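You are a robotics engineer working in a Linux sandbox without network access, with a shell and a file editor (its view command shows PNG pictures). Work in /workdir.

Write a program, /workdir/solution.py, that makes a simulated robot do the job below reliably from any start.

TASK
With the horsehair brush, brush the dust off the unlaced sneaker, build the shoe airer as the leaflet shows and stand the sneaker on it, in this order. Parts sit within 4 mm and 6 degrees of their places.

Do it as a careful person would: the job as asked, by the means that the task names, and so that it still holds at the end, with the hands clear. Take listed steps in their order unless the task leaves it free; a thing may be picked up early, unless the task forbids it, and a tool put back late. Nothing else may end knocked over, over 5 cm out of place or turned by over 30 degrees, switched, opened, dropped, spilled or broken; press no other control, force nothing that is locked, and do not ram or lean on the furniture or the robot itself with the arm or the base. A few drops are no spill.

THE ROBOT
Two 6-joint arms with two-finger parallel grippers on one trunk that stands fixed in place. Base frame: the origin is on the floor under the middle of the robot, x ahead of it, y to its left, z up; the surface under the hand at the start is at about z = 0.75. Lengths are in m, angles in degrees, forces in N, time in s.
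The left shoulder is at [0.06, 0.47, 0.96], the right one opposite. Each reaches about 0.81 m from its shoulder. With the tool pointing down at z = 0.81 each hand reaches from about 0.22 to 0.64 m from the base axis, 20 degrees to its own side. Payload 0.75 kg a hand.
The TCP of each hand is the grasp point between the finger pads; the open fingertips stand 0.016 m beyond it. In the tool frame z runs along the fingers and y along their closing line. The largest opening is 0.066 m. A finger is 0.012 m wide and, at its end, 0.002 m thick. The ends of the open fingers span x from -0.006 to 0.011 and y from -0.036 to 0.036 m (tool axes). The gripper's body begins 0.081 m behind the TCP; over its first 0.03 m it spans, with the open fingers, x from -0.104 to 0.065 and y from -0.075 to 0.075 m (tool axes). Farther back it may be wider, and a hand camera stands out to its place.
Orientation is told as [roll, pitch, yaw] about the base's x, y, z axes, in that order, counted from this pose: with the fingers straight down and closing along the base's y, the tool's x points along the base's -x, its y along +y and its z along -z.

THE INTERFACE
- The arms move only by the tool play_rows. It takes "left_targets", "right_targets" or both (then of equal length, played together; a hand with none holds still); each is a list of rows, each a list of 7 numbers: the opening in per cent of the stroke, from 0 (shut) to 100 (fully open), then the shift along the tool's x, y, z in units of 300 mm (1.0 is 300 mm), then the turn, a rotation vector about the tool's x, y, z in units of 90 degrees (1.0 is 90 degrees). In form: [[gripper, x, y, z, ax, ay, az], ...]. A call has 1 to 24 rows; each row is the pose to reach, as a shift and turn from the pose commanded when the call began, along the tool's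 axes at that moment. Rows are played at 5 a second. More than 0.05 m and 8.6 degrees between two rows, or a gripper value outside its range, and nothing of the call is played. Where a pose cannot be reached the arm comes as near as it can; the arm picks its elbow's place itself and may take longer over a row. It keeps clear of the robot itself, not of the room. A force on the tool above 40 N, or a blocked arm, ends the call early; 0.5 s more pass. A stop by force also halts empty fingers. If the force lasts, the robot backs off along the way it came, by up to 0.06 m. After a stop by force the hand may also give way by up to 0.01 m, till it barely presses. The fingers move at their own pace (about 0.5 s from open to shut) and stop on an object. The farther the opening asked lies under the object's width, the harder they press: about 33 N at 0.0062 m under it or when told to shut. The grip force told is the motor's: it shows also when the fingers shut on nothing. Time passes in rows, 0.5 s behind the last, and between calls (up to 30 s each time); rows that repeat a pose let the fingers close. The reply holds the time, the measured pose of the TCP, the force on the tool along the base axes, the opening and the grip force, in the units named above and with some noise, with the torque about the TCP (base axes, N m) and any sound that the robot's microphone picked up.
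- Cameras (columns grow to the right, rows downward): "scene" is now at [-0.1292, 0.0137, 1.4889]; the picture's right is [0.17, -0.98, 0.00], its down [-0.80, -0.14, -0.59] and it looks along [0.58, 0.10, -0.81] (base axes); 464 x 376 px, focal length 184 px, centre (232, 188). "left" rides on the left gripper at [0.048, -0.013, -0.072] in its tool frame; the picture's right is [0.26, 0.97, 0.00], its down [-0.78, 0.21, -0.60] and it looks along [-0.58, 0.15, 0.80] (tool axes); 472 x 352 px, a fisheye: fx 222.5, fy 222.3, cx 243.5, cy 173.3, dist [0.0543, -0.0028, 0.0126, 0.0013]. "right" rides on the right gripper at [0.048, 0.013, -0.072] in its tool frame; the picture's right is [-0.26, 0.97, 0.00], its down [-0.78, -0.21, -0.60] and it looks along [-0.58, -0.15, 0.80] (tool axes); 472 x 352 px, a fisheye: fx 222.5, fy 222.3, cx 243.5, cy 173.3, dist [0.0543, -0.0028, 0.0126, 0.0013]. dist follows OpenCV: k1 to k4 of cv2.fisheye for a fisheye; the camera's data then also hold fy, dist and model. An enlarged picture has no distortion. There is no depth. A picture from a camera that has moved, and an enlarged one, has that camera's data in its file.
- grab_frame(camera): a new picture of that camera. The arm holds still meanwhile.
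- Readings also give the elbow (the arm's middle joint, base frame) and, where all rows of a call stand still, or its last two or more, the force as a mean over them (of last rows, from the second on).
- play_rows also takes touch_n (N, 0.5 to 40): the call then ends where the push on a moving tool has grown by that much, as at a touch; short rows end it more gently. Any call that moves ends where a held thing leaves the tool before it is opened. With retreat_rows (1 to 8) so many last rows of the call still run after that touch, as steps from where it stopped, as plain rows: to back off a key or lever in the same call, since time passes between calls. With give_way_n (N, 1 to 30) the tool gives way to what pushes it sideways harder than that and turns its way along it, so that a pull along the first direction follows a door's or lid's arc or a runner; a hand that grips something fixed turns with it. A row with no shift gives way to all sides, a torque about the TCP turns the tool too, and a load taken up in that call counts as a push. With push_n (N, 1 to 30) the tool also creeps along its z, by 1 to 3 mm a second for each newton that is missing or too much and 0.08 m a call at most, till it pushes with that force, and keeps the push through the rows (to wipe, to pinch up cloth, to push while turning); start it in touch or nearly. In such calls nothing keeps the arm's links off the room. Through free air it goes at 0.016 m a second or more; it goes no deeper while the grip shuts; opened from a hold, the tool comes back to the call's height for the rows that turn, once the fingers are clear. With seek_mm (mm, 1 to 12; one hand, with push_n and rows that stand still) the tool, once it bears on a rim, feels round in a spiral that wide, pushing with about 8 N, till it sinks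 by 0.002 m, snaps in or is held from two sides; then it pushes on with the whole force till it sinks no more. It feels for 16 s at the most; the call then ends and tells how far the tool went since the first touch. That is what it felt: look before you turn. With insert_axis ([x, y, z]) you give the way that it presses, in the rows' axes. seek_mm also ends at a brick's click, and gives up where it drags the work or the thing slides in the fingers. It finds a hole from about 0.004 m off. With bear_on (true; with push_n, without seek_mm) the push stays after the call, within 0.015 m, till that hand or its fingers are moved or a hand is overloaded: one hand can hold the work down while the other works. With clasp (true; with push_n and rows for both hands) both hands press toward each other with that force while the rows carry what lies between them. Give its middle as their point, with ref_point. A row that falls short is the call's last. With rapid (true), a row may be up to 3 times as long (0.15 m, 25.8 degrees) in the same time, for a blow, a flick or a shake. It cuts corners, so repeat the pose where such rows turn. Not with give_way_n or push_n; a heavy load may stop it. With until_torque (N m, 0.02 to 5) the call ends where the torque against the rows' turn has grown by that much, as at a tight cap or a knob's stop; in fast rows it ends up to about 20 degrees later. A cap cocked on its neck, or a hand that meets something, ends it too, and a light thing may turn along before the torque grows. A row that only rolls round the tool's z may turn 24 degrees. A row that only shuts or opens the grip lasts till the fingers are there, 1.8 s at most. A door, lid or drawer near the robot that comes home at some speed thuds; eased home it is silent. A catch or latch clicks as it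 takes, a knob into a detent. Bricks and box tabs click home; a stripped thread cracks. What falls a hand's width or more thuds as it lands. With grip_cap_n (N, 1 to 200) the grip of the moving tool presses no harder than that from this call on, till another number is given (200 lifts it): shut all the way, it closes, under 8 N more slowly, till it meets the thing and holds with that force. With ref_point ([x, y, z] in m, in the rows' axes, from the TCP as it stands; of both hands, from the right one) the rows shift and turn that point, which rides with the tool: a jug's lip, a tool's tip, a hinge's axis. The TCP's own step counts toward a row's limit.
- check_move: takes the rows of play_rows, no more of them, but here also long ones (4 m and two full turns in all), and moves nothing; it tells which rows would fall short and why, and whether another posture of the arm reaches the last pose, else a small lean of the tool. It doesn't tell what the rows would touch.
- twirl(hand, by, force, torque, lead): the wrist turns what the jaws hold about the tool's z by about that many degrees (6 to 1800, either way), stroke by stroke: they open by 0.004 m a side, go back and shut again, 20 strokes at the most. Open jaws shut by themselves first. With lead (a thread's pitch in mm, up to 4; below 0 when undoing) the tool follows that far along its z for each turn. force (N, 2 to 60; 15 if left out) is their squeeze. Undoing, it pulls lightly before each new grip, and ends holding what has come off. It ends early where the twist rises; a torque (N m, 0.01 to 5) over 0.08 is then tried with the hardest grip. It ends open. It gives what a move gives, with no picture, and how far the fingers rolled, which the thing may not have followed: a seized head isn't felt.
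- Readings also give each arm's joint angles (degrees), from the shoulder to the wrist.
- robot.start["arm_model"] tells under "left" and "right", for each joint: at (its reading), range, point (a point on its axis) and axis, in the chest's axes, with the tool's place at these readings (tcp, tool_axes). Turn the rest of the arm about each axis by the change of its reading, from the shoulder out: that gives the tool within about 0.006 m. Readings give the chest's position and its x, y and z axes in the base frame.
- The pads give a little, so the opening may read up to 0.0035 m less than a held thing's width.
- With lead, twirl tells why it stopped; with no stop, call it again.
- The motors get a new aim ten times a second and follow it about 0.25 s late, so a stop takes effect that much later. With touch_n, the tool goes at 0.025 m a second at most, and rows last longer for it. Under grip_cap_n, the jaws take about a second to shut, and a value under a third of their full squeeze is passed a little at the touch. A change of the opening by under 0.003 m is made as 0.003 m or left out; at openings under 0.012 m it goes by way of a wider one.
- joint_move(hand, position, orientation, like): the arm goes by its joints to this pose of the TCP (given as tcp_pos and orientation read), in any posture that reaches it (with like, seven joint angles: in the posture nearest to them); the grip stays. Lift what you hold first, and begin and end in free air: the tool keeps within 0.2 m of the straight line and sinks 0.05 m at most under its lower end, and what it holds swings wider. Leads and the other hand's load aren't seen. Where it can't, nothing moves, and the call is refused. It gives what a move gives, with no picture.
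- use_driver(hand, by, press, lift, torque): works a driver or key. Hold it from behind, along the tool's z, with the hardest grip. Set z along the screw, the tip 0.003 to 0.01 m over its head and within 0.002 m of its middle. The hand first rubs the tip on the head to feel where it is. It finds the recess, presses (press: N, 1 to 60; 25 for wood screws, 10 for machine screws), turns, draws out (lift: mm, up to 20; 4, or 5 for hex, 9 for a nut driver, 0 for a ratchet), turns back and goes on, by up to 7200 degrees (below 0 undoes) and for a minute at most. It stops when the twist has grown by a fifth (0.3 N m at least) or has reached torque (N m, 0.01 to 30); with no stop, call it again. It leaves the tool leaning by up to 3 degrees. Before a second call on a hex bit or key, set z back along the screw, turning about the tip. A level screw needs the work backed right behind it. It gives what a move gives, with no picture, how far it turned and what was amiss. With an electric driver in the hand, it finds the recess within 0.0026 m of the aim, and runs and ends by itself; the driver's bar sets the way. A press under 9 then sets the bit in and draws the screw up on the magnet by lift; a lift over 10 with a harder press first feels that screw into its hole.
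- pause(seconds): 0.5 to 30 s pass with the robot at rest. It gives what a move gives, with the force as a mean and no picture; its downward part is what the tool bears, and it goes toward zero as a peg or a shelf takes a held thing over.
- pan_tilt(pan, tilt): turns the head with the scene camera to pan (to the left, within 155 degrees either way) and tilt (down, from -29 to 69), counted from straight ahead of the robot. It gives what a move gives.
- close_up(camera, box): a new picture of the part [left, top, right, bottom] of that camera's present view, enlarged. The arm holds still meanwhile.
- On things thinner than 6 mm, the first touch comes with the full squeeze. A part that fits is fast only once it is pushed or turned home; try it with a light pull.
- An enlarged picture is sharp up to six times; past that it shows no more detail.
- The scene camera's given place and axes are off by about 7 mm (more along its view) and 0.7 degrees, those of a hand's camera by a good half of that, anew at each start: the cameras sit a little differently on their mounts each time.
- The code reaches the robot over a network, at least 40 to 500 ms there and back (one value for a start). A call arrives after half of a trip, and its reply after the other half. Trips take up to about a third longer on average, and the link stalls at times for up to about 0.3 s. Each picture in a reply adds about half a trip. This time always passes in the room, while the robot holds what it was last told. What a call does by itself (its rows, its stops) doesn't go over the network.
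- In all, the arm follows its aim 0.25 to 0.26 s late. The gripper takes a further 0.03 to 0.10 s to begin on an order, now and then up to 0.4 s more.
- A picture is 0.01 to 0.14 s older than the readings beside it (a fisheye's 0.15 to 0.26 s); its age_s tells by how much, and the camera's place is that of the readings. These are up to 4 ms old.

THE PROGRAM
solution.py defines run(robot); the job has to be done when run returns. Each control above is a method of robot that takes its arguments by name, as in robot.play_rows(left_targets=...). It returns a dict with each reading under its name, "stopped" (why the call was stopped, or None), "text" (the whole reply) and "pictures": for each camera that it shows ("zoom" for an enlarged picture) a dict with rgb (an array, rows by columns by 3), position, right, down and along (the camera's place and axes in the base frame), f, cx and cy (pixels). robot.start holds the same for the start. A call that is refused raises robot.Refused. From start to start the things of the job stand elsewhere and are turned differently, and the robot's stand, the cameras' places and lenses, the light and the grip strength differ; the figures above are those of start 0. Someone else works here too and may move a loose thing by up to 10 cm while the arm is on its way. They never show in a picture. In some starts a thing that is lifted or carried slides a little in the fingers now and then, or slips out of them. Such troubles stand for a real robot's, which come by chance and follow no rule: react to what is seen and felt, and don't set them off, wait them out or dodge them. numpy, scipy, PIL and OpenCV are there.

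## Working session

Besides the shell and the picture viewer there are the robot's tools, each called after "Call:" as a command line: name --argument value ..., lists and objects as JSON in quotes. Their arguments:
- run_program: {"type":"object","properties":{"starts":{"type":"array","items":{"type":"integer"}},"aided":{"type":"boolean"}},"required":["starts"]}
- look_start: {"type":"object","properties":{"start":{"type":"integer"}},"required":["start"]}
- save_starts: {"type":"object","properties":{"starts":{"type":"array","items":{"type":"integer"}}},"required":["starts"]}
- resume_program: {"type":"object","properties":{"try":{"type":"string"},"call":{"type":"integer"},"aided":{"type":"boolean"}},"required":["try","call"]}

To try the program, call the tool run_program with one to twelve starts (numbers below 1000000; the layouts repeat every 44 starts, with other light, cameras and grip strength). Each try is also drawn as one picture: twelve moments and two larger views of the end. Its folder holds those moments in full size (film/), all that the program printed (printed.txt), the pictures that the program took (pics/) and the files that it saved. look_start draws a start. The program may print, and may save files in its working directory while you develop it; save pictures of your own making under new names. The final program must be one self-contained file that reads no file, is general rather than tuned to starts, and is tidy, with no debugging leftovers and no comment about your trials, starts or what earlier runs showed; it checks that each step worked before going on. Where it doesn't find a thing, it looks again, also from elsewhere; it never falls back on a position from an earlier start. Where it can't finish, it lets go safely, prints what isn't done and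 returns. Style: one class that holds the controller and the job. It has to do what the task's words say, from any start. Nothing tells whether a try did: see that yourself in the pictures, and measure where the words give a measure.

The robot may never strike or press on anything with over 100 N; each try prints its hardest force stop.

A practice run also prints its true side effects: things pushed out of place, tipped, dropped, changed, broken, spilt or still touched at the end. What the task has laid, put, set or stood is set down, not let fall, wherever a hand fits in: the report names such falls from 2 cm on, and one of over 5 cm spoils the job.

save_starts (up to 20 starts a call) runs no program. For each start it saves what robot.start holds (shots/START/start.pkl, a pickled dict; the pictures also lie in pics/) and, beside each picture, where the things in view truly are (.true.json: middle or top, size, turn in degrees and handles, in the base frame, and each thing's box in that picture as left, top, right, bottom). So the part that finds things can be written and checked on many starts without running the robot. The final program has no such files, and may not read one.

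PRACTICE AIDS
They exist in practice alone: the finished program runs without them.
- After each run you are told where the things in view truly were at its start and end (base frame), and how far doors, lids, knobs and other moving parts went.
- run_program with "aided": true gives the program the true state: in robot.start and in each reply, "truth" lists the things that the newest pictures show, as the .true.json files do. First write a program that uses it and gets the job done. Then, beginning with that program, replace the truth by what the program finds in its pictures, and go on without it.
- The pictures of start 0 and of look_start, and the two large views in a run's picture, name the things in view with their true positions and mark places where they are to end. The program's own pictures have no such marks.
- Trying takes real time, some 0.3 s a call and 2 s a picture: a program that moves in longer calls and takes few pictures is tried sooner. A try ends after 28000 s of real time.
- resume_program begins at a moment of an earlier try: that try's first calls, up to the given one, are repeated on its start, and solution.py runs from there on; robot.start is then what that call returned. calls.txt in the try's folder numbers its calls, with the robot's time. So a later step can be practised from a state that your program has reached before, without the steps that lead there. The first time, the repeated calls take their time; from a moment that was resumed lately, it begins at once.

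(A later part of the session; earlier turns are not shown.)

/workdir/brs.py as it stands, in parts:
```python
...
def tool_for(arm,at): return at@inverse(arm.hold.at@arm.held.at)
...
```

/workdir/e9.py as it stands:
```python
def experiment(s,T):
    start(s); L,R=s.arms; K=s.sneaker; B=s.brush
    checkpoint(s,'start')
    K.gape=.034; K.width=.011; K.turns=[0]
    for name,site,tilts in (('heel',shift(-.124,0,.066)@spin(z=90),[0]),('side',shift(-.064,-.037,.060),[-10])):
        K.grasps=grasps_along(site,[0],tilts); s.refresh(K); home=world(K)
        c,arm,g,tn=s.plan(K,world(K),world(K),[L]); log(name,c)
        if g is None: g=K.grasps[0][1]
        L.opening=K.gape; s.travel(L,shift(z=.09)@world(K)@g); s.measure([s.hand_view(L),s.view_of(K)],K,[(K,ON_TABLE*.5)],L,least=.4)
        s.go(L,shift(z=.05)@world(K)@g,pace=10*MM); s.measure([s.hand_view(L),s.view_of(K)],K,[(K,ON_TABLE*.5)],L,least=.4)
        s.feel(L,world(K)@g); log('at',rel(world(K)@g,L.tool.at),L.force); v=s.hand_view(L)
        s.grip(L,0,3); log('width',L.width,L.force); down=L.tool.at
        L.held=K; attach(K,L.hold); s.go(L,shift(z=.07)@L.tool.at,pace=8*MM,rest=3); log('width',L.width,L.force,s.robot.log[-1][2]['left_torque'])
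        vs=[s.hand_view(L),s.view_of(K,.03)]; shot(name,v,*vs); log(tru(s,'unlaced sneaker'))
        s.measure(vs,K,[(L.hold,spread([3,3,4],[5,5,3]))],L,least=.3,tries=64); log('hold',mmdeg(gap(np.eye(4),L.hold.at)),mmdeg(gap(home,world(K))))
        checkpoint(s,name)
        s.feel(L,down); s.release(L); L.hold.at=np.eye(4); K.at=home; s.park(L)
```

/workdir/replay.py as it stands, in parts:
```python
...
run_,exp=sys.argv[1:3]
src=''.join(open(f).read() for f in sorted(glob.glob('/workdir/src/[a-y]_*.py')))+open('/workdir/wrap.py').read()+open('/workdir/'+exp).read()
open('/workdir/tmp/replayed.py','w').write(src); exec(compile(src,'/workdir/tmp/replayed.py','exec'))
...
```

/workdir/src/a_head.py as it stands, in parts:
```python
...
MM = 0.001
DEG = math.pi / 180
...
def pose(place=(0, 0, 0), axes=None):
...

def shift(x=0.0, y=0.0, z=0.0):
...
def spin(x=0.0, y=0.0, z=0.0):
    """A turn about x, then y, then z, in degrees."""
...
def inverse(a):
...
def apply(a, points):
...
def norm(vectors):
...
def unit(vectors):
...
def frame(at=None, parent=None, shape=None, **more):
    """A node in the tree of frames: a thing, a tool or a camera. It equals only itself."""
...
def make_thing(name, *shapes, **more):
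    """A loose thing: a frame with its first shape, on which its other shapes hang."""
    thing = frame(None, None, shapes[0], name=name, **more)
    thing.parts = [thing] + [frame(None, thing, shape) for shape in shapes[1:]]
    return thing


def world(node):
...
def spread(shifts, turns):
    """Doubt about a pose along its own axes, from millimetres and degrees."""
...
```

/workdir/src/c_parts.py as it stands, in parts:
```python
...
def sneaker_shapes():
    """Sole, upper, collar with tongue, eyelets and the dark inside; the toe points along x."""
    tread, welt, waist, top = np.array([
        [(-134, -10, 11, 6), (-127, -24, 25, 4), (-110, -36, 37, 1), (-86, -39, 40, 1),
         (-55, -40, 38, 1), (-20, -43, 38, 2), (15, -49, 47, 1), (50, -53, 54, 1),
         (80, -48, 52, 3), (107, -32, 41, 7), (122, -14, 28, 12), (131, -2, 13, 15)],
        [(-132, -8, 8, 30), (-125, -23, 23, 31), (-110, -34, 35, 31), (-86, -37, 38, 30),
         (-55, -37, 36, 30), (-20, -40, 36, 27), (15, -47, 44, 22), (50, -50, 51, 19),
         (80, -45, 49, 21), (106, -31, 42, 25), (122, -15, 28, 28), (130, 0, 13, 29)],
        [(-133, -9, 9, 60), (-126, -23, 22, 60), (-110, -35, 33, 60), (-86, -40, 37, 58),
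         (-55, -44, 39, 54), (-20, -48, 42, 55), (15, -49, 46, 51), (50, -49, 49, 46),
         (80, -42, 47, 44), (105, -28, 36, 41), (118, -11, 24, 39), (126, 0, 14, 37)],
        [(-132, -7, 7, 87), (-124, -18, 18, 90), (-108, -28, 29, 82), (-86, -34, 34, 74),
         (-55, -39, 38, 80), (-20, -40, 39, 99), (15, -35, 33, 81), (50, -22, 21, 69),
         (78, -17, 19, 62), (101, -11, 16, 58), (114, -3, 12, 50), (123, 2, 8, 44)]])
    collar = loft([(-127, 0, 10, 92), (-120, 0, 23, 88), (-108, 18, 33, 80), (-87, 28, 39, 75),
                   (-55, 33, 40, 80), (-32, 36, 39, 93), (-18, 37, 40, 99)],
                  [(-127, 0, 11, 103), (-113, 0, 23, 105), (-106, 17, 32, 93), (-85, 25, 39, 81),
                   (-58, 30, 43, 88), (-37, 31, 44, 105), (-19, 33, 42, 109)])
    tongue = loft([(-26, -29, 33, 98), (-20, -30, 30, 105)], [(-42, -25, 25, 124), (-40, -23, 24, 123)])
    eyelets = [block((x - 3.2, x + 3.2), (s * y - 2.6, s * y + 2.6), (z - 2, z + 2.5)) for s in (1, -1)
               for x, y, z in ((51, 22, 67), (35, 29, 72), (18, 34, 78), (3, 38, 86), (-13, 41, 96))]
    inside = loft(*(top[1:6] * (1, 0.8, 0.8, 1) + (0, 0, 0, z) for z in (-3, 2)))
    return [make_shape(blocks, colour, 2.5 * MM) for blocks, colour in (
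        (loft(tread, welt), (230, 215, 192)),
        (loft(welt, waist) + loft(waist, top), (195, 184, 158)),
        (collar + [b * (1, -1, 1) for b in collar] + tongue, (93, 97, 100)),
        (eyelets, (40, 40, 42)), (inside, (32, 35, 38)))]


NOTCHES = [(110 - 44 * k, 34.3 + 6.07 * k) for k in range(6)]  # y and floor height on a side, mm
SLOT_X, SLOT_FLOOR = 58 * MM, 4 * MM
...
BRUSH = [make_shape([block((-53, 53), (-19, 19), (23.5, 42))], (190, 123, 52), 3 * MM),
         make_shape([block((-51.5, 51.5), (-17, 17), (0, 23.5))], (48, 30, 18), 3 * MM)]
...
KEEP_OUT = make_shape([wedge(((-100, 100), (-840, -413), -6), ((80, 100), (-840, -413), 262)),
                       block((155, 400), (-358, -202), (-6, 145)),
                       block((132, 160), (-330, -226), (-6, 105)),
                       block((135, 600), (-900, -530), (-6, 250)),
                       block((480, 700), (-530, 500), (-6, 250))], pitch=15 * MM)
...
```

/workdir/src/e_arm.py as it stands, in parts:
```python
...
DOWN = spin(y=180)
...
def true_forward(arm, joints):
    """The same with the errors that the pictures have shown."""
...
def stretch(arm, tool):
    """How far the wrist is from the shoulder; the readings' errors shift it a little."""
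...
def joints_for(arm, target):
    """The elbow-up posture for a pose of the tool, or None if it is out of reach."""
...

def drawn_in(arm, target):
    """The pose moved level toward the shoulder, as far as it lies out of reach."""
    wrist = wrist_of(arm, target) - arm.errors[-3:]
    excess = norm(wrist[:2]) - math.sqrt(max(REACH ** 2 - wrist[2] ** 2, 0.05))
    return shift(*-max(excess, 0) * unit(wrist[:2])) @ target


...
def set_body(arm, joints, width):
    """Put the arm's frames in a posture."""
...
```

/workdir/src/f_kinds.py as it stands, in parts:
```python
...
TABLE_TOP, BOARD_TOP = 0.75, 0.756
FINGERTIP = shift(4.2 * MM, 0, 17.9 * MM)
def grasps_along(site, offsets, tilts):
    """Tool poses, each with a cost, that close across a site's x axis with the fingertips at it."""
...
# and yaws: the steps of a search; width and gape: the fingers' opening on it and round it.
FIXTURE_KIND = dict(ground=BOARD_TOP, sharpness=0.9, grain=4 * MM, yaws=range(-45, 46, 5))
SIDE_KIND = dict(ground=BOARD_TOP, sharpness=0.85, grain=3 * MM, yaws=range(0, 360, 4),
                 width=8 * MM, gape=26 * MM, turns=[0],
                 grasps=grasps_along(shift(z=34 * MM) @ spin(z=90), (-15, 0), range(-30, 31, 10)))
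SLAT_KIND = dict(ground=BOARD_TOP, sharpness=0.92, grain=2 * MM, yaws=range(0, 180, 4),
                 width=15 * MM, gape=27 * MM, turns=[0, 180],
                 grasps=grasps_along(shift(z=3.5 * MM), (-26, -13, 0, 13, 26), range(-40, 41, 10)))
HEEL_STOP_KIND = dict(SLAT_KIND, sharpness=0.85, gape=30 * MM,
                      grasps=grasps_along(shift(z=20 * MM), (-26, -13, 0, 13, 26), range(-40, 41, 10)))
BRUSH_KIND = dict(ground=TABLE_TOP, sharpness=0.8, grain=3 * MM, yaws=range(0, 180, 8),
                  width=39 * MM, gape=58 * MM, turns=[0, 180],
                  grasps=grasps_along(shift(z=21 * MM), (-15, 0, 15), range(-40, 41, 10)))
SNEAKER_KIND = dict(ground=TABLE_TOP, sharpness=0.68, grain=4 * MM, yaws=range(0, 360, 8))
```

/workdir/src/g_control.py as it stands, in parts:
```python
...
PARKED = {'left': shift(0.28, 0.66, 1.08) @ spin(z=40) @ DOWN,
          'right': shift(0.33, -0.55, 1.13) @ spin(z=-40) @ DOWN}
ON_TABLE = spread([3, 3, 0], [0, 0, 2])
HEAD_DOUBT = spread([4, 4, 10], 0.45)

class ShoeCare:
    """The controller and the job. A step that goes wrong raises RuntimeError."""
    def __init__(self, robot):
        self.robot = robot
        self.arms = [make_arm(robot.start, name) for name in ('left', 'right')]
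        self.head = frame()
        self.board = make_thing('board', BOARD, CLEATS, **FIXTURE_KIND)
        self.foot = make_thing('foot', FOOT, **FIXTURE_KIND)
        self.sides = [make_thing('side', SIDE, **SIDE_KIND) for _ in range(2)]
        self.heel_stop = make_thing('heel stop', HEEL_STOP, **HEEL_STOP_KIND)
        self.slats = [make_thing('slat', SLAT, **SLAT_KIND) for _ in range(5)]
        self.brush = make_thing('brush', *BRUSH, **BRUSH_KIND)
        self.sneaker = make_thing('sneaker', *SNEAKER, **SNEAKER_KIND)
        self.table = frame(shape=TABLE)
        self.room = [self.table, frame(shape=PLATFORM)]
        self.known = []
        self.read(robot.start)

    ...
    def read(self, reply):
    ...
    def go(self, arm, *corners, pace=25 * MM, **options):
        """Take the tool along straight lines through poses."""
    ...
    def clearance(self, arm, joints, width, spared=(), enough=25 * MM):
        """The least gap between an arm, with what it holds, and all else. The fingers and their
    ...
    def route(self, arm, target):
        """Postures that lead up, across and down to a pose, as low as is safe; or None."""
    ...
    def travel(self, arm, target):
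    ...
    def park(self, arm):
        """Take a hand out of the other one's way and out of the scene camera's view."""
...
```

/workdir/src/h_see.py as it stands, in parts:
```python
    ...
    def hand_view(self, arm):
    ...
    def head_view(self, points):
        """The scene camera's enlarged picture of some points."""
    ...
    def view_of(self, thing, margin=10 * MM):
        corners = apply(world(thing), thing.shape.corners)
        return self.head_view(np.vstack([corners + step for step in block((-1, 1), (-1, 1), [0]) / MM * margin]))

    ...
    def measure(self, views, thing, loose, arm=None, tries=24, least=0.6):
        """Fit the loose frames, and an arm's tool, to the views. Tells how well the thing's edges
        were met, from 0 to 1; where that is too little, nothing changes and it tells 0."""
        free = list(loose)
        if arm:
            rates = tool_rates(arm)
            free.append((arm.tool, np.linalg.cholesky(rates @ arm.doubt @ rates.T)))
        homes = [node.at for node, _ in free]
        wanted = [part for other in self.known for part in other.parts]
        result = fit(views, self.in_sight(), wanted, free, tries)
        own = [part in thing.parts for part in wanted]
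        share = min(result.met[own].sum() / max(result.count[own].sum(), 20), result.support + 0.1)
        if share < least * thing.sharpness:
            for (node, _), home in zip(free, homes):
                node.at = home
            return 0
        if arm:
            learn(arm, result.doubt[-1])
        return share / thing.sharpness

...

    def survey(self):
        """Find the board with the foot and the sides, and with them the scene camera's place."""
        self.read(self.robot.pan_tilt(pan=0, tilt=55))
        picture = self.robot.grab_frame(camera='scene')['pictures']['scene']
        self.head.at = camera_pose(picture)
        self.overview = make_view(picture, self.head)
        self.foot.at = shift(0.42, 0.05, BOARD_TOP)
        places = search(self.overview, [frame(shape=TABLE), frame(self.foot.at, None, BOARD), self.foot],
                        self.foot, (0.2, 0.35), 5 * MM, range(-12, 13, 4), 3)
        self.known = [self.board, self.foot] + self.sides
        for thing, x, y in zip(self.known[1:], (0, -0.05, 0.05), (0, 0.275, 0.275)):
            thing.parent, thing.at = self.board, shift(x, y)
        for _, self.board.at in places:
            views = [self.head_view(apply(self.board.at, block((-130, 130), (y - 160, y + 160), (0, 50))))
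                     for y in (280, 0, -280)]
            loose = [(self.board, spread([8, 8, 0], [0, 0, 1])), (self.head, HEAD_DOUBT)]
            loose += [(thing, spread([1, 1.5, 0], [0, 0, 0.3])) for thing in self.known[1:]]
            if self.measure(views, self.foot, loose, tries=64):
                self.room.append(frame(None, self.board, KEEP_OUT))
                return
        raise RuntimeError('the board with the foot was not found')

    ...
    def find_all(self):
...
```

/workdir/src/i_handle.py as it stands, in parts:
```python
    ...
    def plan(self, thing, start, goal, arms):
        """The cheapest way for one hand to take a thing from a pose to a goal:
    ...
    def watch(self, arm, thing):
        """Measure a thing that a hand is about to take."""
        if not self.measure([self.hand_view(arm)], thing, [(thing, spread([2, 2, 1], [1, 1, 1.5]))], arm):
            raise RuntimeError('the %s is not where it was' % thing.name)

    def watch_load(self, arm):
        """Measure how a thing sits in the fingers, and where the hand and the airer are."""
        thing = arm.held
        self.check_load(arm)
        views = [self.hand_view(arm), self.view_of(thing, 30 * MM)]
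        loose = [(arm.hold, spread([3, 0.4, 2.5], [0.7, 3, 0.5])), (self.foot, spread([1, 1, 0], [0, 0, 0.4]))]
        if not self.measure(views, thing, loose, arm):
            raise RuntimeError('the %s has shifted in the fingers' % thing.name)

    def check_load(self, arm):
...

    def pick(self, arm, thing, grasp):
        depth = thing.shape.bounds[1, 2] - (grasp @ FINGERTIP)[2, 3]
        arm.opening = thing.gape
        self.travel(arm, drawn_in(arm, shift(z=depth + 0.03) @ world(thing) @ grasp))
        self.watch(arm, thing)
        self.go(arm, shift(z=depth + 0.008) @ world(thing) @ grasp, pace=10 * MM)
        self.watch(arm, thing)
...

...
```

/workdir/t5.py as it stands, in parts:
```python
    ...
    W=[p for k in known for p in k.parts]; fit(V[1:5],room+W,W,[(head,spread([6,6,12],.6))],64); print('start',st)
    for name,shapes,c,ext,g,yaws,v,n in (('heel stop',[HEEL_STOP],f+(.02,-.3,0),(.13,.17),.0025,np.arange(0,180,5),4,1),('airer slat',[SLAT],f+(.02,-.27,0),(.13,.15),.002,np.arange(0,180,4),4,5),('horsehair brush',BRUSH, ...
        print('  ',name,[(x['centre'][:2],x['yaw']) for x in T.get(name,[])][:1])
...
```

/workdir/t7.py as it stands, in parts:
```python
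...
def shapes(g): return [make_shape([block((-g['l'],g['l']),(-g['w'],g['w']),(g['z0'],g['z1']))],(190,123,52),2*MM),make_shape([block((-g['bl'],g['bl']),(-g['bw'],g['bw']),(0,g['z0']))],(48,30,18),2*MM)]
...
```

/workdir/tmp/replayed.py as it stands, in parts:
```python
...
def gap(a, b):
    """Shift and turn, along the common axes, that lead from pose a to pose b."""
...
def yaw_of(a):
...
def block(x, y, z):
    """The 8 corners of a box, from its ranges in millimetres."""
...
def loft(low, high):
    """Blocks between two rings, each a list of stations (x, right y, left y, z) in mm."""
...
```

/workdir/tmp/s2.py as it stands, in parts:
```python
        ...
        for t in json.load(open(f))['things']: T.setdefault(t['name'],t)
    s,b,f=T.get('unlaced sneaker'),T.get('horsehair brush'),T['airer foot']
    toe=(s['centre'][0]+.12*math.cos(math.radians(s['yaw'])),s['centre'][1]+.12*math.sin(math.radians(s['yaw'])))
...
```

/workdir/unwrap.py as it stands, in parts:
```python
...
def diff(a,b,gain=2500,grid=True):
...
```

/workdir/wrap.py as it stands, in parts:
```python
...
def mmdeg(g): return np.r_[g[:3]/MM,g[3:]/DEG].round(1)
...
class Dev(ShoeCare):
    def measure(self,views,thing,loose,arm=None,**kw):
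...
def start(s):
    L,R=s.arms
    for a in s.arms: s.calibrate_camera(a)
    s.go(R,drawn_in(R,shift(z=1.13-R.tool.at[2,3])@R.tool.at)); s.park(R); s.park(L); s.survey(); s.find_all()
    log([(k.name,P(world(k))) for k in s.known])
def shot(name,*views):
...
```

View /workdir/tmp/a.png

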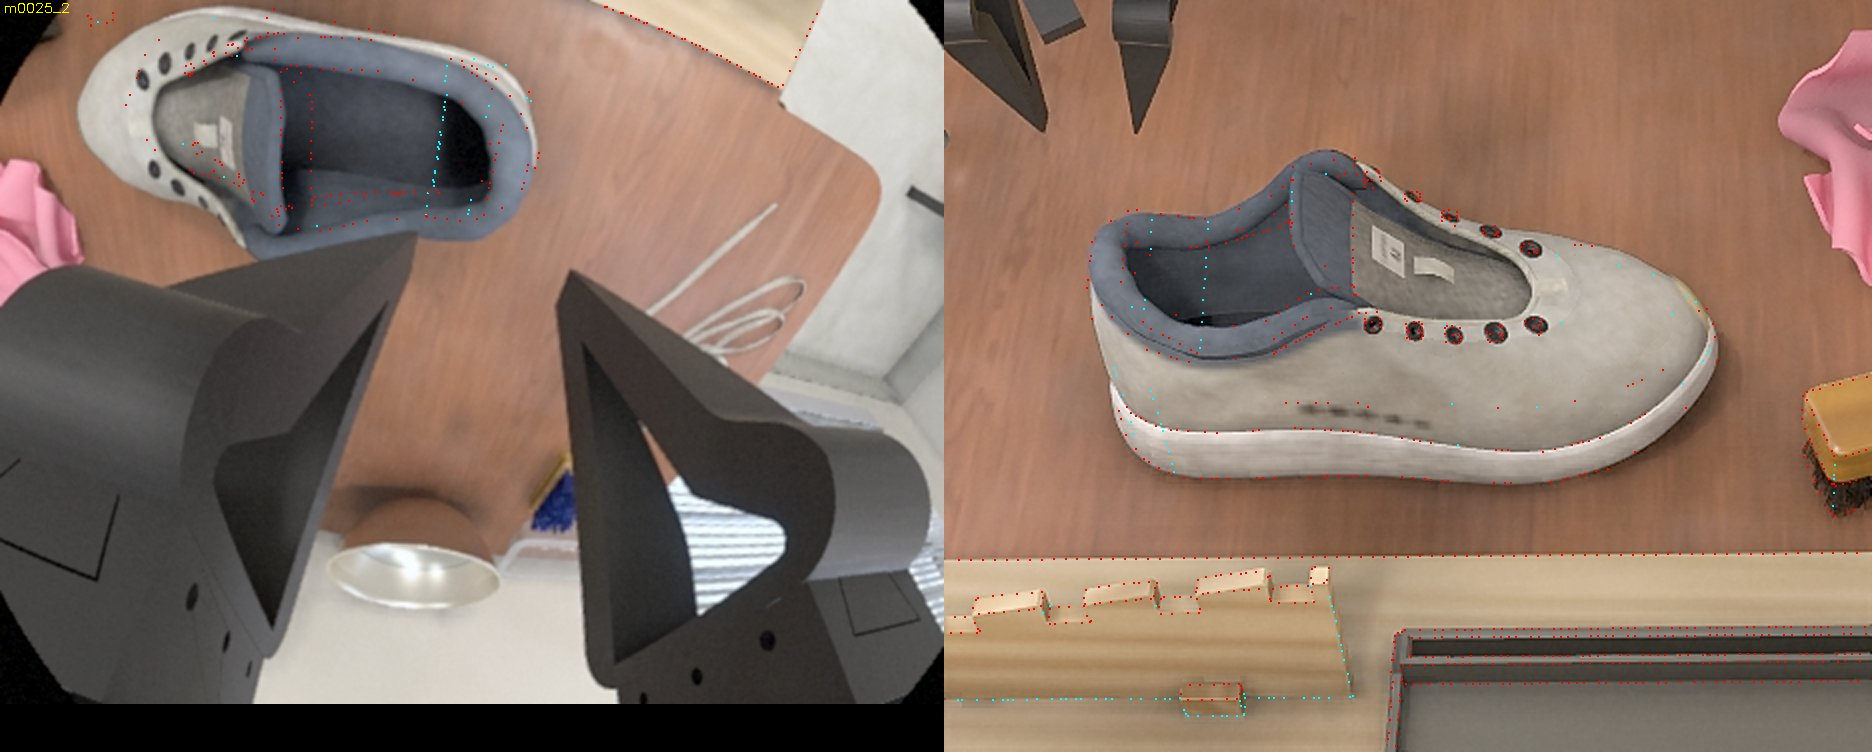

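```bash
cd /workdir
python3 - <<'E'
import re
def sub(f,a,b,n=1):
    s=open(f).read(); assert a in s,(f,a); open(f,'w').write(s.replace(a,b) if n==0 else s.replace(a,b,n))
sub('src/a_head.py','''    thing = frame(None, None, shapes[0], name=name, **more)
''','''    thing = frame(None, None, shapes[0], name=name, **more)
    thing.corners = np.vstack([shape.corners for shape in shapes])
''')
s=open('src/c_parts.py').read()
a=s.index('    tread, welt, waist, top = np.array(['); b=s.index('    collar = loft(')
rings=s[a:b]
s=s[:a]+'    tread, welt, waist, top = SNEAKER_RINGS\n'+s[b:]
rings='\n'.join(l[4:] for l in rings.split('\n')).replace('tread, welt, waist, top =','SNEAKER_RINGS =')
s=s.replace('NOTCHES = [(110','# Level cuts through the sneaker from its tread to its collar, as stations from heel to toe.\n'+rings+'NOTCHES = [(110')
open('src/c_parts.py','w').write(s)
sub('src/h_see.py','''        corners = apply(world(thing), thing.shape.corners)
        return self.head_view(np.vstack([corners + step for step in block((-1, 1), (-1, 1), [0]) / MM * margin]))''','''        corners = apply(world(thing), thing.corners)
        return self.head_view(np.vstack([corners + step for step in block((-1, 1), (-1, 1), (0, 1)) / MM * margin]))''')
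sub('src/h_see.py','''        wanted = [part for other in self.known for part in other.parts]
''','''        wanted = [part for other in self.known for part in other.parts] + (arm.fingers if arm else [])
''')
sub('src/h_see.py','''    def survey(self):''','''    def calibrate_arm(self, arm):
        """Learn the errors of an arm's readings from views of the foot in unlike postures."""
        side, seen = math.copysign(1, arm.points[0, 1]), 0
        for roll, pitch, yaw in ((0, 0, 0), (-35, 0, 70), (0, -35, -50), (-15, 15, -20), (-15, -15, 30)):
            target = drawn_in(arm, world(self.foot) @ shift(0, 0, 0.17)
                              @ spin(side * roll, pitch) @ spin(z=side * yaw) @ DOWN)
            if self.route(arm, target):
                self.travel(arm, target)
                seen += self.measure([self.hand_view(arm)], self.foot, [], arm, tries=96, least=0.75) > 0
            if seen == 3:
                return self.park(arm)
        raise RuntimeError('the %s hand does not see the foot' % arm.name)

    def survey(self):''')
sub('src/f_kinds.py','''SNEAKER_KIND = dict(ground=TABLE_TOP, sharpness=0.68, grain=4 * MM, yaws=range(0, 360, 8))
''','''PINCHES = {side: grasps_along(shift(-66 * MM, side * 37.5 * MM, 62 * MM) @ spin(z=4 * side), [0], (-20, -10, 0))
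           for side in (-1, 1)}
SNEAKER_KIND = dict(ground=TABLE_TOP, sharpness=0.68, grain=4 * MM, yaws=range(0, 360, 8),
                    width=7 * MM, gape=34 * MM, depth=30 * MM, turns=[0], grasps=PINCHES[-1] + PINCHES[1])


# ---------------------------------------------------------------- the dusty part of the sneaker

def upper_at(along, up):
    """Points on the sneaker's upper. along counts the stations from the heel by the right side
    round the toe; up is 0 at the sole, 1 at half height, 2 at the top and 3 on the middle line."""
    rings = SNEAKER_RINGS[1:] * MM
    loop = np.concatenate([rings[..., [0, 1, 3]], rings[:, ::-1, [0, 2, 3]]], 1)
    grid = np.concatenate([loop, (loop[-1:] + loop[-1:, ::-1]) / 2 + (0, 0, 2 * MM)])
    return np.stack([ndimage.map_coordinates(grid[..., k], np.broadcast_arrays(up, along), order=1,
                                             mode='grid-wrap') for k in range(3)], -1)


def make_patch(side, along, up):
    """A part of the upper: a zigzag over it, the normals on that, its axes and spots to watch."""
    along = np.array(along) if side < 0 else 23 - np.array(along[::-1])
    outline = upper_at(np.linspace(*along, 9), np.linspace(*up, 9)[:, None])
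    height, length = (norm(np.diff(outline, axis=k)).sum(k).max() for k in (0, 1))
    steps = (15 * MM, 7 * MM) if length > height else (7 * MM, 15 * MM)
    grid = np.array(np.meshgrid(np.linspace(*along, round(length / steps[0]) + 1),
                                np.linspace(*up, round(height / steps[1]) + 1)))
    grid = grid if length > height else grid.swapaxes(1, 2)
    grid[:, 1::2] = grid[:, 1::2, ::-1]
    u, v = grid.reshape(2, -1)
    ahead, above = upper_at(u + 0.6, v) - upper_at(u - 0.6, v), upper_at(u, v + 0.2) - upper_at(u, v - 0.2)
    normals = unit(np.cross(ahead, above))
    out = unit(normals.mean(0))
    level = unit(np.cross(np.cross(out, ahead.mean(0)), out))
    return Record(key=object(), side=side, points=upper_at(u, v), normals=normals,
                  axes=np.array([level, np.cross(out, level), out]).T,
                  spots=outline[1:-1, 1:-1].reshape(-1, 3))


def make_patches():
    """Heel, quarter, wall, front wall, shoulder, toe wall, toe and vamp, on either side."""
    return [make_patch(side, along, up) for side in (-1, 1) for along, up in (
        ((-1.0, 1.2), (0.25, 1.8)), ((1.0, 3.2), (0.25, 1.8)), ((2.8, 5.4), (0.25, 1.75)),
        ((4.8, 7.8), (0.25, 1.1)), ((4.8, 8.0), (1.0, 1.6)), ((7.3, 9.6), (0.3, 1.4)),
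        ((9.0, 12.0), (0.35, 1.7)), ((7.8, 9.8), (1.4, 2.8)))]


def brush_poses(patch):
    """Poses of the brush, each with a cost, that put one corner of its bristles at the origin."""
    for roll, pitch, flip in itertools.product((-25, 20), (-18, 18), (0, 180)):
        at = pose(axes=patch.axes) @ spin(roll, pitch) @ spin(z=flip)
        corner = min(BRUSH[1].corners, key=lambda corner: apply(at, corner) @ patch.axes[:, 2])
        yield 2 * (1 - at[2, 2]), at @ shift(*-corner)
''')
sub('src/f_kinds.py','width=8 * MM, gape=26 * MM,','width=8 * MM, gape=26 * MM, depth=35 * MM,')
sub('src/f_kinds.py','width=15 * MM, gape=27 * MM,','width=15 * MM, gape=27 * MM, depth=12 * MM,')
sub('src/f_kinds.py','sharpness=0.85, gape=30 * MM,','sharpness=0.85, gape=30 * MM, depth=22 * MM,')
sub('src/f_kinds.py','width=39 * MM, gape=58 * MM,','width=39 * MM, gape=58 * MM, depth=21 * MM,')
sub('src/i_handle.py','''        depth = thing.shape.bounds[1, 2] - (grasp @ FINGERTIP)[2, 3]
''','')
sub('src/i_handle.py','z=depth +','z=thing.depth +',0)
sub('src/i_handle.py','''        if not self.measure([self.hand_view(arm)], thing, [(thing, spread([2, 2, 1], [1, 1, 1.5]))], arm):
''','''        view = self.view_of(thing, 40 * MM) if thing is self.sneaker else self.hand_view(arm)
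        if not self.measure([view], thing, [(thing, spread([2, 2, 1], [1, 1, 1.5]))], arm):
''')
sub('src/i_handle.py','''        views = [self.hand_view(arm), self.view_of(thing, 30 * MM)]
        loose = [(arm.hold, spread([3, 0.4, 2.5], [0.7, 3, 0.5])), (self.foot, spread([1, 1, 0], [0, 0, 0.4]))]
''','''        views = [] if thing is self.sneaker else [self.hand_view(arm)]
        views.append(self.view_of(thing, 30 * MM))
        loose = [(arm.hold, thing.play), (self.foot, spread([1, 1, 0], [0, 0, 0.4]))]
''')
sub('src/f_kinds.py','''FIXTURE_KIND =''','''PLAY = spread([3, 0.4, 2.5], [0.7, 3, 0.5])
FIXTURE_KIND =''')
sub('src/f_kinds.py','depth=35 * MM,','depth=35 * MM, play=PLAY,')
sub('src/f_kinds.py','depth=12 * MM,','depth=12 * MM, play=PLAY,')
sub('src/f_kinds.py','depth=21 * MM,','depth=21 * MM, play=PLAY,')
sub('src/f_kinds.py','depth=30 * MM, turns=[0], ','depth=30 * MM, play=spread([3, 1, 2.5], [2, 3, 2]),\n                    turns=[0], ')
sub('src/i_handle.py','''    def pick(self''','''    def tool_for(self, arm, at):
        """The tool's pose that brings a hand's load to a pose."""
        return at @ inverse(arm.hold.at @ arm.held.at)

    def pick(self''')
sub('wrap.py','s.survey(); s.find_all()\n','s.survey(); s.find_all(); s.calibrate_arm(L); s.calibrate_arm(R)\n')
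E
cat > src/j_brush.py <<'E'

    # ------------------------------------------------------------ brushing

    def brush_corners(self, at, brush, patch, depth):
        """The right tool's poses along a patch's zigzag, with the sneaker at some pose."""
        return [self.tool_for(self.arms[1], at @ shift(*point) @ brush)
                for point in patch.points - depth * patch.normals]

    def stations(self, patch):
        """Where to hold the sneaker, low over the foot, and how to hold the brush to a patch:
        the ways that the left hand reaches, each with a cost."""
        left, middle = self.arms[0], world(self.foot)[:3, 3]
        facing = spin(z=-math.atan2(*patch.axes[1::-1, 2]) / DEG)
        for tilt, heading, x, y, z in itertools.product((0, 15), range(135, 271, 15), (-0.04, 0.03),
                                                        (-0.04, 0.03), (0.04, 0.1)):
            at = spin(y=-tilt, z=heading) @ facing
            at = shift(*middle + (x, y, z - apply(at, self.sneaker.corners)[:, 2].min())) @ at
            joints = joints_for(left, self.tool_for(left, at))
            if joints is not None:
                cost = tilt / 30 + abs(heading - 200) / 60 + 15 * z + effort(left, joints)
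                for more, brush in brush_poses(patch):
                    yield cost + more, at, joints, brush

    def station(self, patch):
        """The best of them in which both hands have room, or None."""
        (left, right), best = self.arms, (math.inf, None, None)
        for cost, at, joints, brush in sorted(self.stations(patch), key=lambda way: way[0]):
            if cost + 1 > best[0]:
                break
            corners = self.brush_corners(at, brush, patch, 0)
            ends = [corners[k] for k in {*patch.points.argmin(0), *patch.points.argmax(0)}]
            ends.append(shift(*STAND_OFF * at[:3, :3] @ patch.axes[:, 2]) @ corners[0])
            postures = list(itertools.takewhile(lambda q: q is not None, (joints_for(right, end) for end in ends)))
            if len(postures) < len(ends) or np.ptp(postures, axis=0).max() > 0.8:
                continue
            cost += max(effort(right, posture) for posture in postures)
            if cost < best[0] and self.clearance(left, joints, left.width) > 15 * MM:
                set_body(left, joints, left.width)
                if all(self.clearance(right, posture, right.width, self.sneaker.parts) > 12 * MM
                       for posture in postures):
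                    best = (cost, at, brush)
                set_body(left, left.joints, left.width)
        return best[1:] if best[0] < math.inf else None

    def rub(self, patch, brush, depth):
        """Run the bristles over a patch and back, and take the brush away again."""
        right, at = self.arms[1], world(self.sneaker)
        away = shift(*STAND_OFF * at[:3, :3] @ patch.axes[:, 2])
        self.travel(right, away @ self.brush_corners(at, brush, patch, 0)[0])
        self.check_load(right)
        self.measure([self.view_of(self.brush, 30 * MM)], self.brush, [], right)
        corners = self.brush_corners(at, brush, patch, depth)
        if not self.go(right, *corners, *corners[::-1], away @ corners[0], pace=18 * MM):
            raise RuntimeError('the brush has caught on the sneaker')
        self.rest_brush()

    def rest_brush(self):
        right = self.arms[1]
        self.travel(right, drawn_in(right, world(self.foot) @ shift(-0.02, -0.31, 0.17) @ DOWN))
        self.check_load(right)
E
python3 - <<'E'
def sub(f,a,b,n=1):
    s=open(f).read(); assert a in s,(f,a); open(f,'w').write(s.replace(a,b) if n==0 else s.replace(a,b,n))
sub('src/e_arm.py','''def drawn_in(''','''def effort(arm, joints):
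    """A cost for a posture: far from the present one, with a straight wrist or a straight elbow."""
    reach = stretch(arm, true_forward(arm, joints)[0])
    return np.abs(joints - arm.joints).max() / 3 + 0.7 / math.sin(joints[4]) + max(0, reach - 0.55) / 0.03


def drawn_in(''')
sub('src/g_control.py','HEAD_DOUBT =','STAND_OFF = 45 * MM\nHEAD_DOUBT =')
E
cat > tmp/s1.py <<'E'
from dev import *
tot=0
for p in make_patches()[:8]:
    n=p.axes[:,2]; l=norm(np.diff(p.points,axis=0)).sum(); tot+=l
    print(len(p.points),'len %.0f'%(l/MM),'az %.0f el %.0f'%(math.atan2(n[1],n[0])/DEG,math.asin(n[2])/DEG),'var',np.degrees(np.arcsin(p.normals@p.axes[:,:2])).min(0).round(),np.degrees(np.arcsin(p.normals@p.axes[:,:2])).max(0).round(),(p.points.min(0)/MM).round(),(p.points.max(0)/MM).round(),[round(c,2) for c,b in brush_poses(p)][::4])
print(tot)
E
./py tmp/s1.py
```

```text
24 len 302 az -163 el 2 var [-33.  -4.] [35. 10.] [-133.  -25.   38.] [-121.    9.   83.] [np.float64(1.1), np.float64(2.63)]
32 len 439 az -113 el 6 var [-26. -13.] [20. 14.] [-126.  -40.   37.] [-80. -19.  84.] [np.float64(0.93), np.float64(2.44)]
63 len 819 az -96 el 1 var [ -5. -17.] [13. 19.] [-91. -48.  32.] [ -6. -34.  88.] [np.float64(1.11), np.float64(2.64)]
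40 len 535 az -88 el 4 var [ -9. -20.] [15. 41.] [-27. -50.  26.] [ 74. -41.  59.] [np.float64(1.0), np.float64(2.51)]
40 len 567 az -80 el 29 var [-11. -31.] [11. 25.] [-27. -49.  44.] [ 80. -27.  79.] [np.float64(0.35), np.float64(1.63)]
30 len 397 az -59 el 25 var [-22. -21.] [21. 26.] [ 59. -48.  27.] [115. -13.  54.] [np.float64(0.47), np.float64(1.82)]
20 len 252 az -22 el 31 var [-28. -21.] [34. 15.] [102. -30.  31.] [129.  14.  53.] [np.float64(0.32), np.float64(1.58)]
24 len 287 az -39 el 58 var [-11. -17.] [16. 17.] [ 72. -33.  44.] [114.   2.  65.] [np.float64(0.0), np.float64(0.6)]
3.5980009774889323
```

```bash
cd /workdir && cat > off.py <<'E'
# offline ShoeCare with things at their true places: s=world_of(layout)
import glob,json,pickle,sys,time
_src=''.join(open(f).read() for f in sorted(glob.glob('/workdir/src/[a-y]_*.py')))+open('/workdir/wrap.py').read()
open('/workdir/tmp/offsrc.py','w').write(_src); exec(compile(_src,'/workdir/tmp/offsrc.py','exec'))
class R0:
    n=0
def put_arm(s,arm,at):
    arm.joints=joints_for(arm,at); set_body(arm,arm.joints,arm.width)
def world_of(k):
    r=R0(); r.start=pickle.load(open(f'/workdir/shots/{k}/start.pkl','rb')); SPY[0]=r; s=ShoeCare(r); T={}
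    for f in sorted(glob.glob(f'/workdir/shots/{k}/pics/*.true.json'),key=lambda f:'scene' not in f):
        D={}
        for t in json.load(open(f))['things']: D.setdefault(t['name'],[]).append(t)
        for n,v in D.items():
            if len(v)>len(T.get(n,[])): T[n]=v
    s.board.at=shift(*T['airer foot'][0]['centre'][:2],BOARD_TOP); s.known=[s.board,s.foot]+s.sides
    for t,x,y in zip(s.known[1:],(0,-.05,.05),(0,.275,.275)): t.parent,t.at=s.board,shift(x,y)
    s.room.append(frame(None,s.board,KEEP_OUT))
    for ts,n,o in ((s.slats,'airer slat',90),([s.heel_stop],'heel stop',90),([s.brush],'horsehair brush',0),([s.sneaker],'unlaced sneaker',0)):
        for t,x in zip(ts,T.get(n,[])): t.at=shift(*x['centre'][:2],t.ground)@spin(z=x['yaw']+o); s.known.append(t)
    for a in s.arms: put_arm(s,a,PARKED[a.name])
    return s
def hold(arm,t,g): arm.held,t.parent,t.at,arm.hold.at=t,arm.hold,inverse(g),np.eye(4); arm.width=arm.opening=t.width
E
cat > tmp/s1.py <<'E'
exec(open('off.py').read())
for k in (3,12,19):
    s=world_of(k); L,R=s.arms
    c,arm,g,tn=s.plan(s.brush,world(s.brush),world(s.brush),[R]); print(k,c)
    if g is None: g=s.brush.grasps[28][1]
    print(mmdeg(gap(DOWN,g)))
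    hold(R,s.brush,g); put_arm(s,R,drawn_in(R,world(s.foot)@shift(-.02,-.31,.17)@DOWN))
    for wall,flip in ((-1,0),(-1,1),(1,0),(1,1)):
        hold(L,s.sneaker,PINCHES[wall][2+flip][1]); put_arm(s,L,shift(.45,.3,1)@DOWN); out=[]; t0=time.time()
        for p in make_patches():
            if p.side!=wall:
                st=s.station(p)
                if st: put_arm(s,L,s.tool_for(L,st[0])); out.append('%4.0f/%.0f/%4.0f'%(yaw_of(st[0]),math.acos(min(1,st[0][2,2]))/DEG,L.joints[5]/DEG))
                else: out.append('    ----   ')
        print(wall,flip,*out,'%.0fs'%(time.time()-t0))
E
./py tmp/s1.py
```

```text
3 5.177645792391634
[ -4.2   0.   38.9   0.    0.  180. ]
-1 0   17/0/  82  159/15/-165  176/15/-152  177/15/-148 -174/15/-144 -172/15/-143 -159/15/-128 -162/0/-121 27s
-1 1   17/0/ -97  159/15/  16  176/15/  28  177/15/  32 -174/15/  36 -172/15/  37 -159/15/  51 -132/0/  93 15s
1 0   -2/15/  58  -53/15/   1  -69/15/ -20  -77/15/ -28  -85/0/ -30  -90/15/ -43 -113/15/ -67 -110/15/ -63 26s
1 1   -2/15/-122  -38/15/-162  -39/15/-167  -17/0/-122  -10/0/-116  -46/0/-159 -128/0/ 105 -110/15/ 116 35s
12 inf
[ 7.2  0.  38.8  0.  10.   0. ]
-1 0   48/15/  93   99/15/ 141  131/15/ 161  147/15/ 165  126/0/ 169  173/15/-168 -159/15/-143  168/0/-159 58s
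-1 1   33/15/ -99   99/15/ -39  131/15/ -18  147/15/  -2  141/0/   0  173/15/  12 -159/15/  36  168/0/  21 68s
1 0   13/15/  63  -22/0/  36  -24/15/   7  -47/15/ -24  -55/0/ -12  -91/0/ -49 -113/0/ -80 -111/0/ -78 36s
1 1   13/0/ -97  -22/0/-143  -24/0/-156   -2/0/-120  -40/0/-170  -90/15/ 109 -113/0/  99 -111/0/ 101 34s
19 inf
[ 7.2  0.  38.8  0.  10.   0. ]
-1 0   17/0/  78  159/15/-162  161/15/-169  177/15/-157 -174/0/-137 -157/15/-129 -158/0/-124 -162/0/-128 6s
-1 1   17/0/-101  159/15/   9  176/15/  22  177/15/  23 -174/0/  42 -157/15/  50 -158/0/  55 -162/0/  52 10s
1 0   -2/15/  56  -38/15/  10  -54/15/ -12  -77/15/ -35  -85/0/ -37  -90/15/ -52  -98/0/ -51  -96/0/ -48 33s
1 1   58/0/ -52  -38/15/-170  -24/0/-145  -17/0/-127  -25/0/-138  -46/0/-166 -128/0/  95 -111/0/ 116 24s
```

```bash
cd /workdir && ls && wc -l src/*.py
```

```text
__pycache__
an1.py
base.py
brs.py
dev.py
e1.py
e10.py
e2.py
e3.py
e4.py
e5.py
e6.py
e7.py
e8.py
e9.py
exp.py
fing.py
fing2.py
geo1.py
geo2.py
kin.py
lag.py
last
mk.sh
mont.py
off.py
pics
py
replay.py
runs
shots
snk0.py
snk1.py
solution.py
src
start0
t1.py
t2.py
t3.py
t4.py
t5.py
t6.py
t7.py
tmp
unwrap.py
v0.py
wrap.py
  116 src/a_head.py
   84 src/b_shapes.py
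   88 src/c_parts.py
  232 src/d_fit.py
  179 src/e_arm.py
   84 src/f_kinds.py
  133 src/g_control.py
  138 src/h_see.py
  106 src/i_handle.py
   60 src/j_brush.py
 1220 total
```

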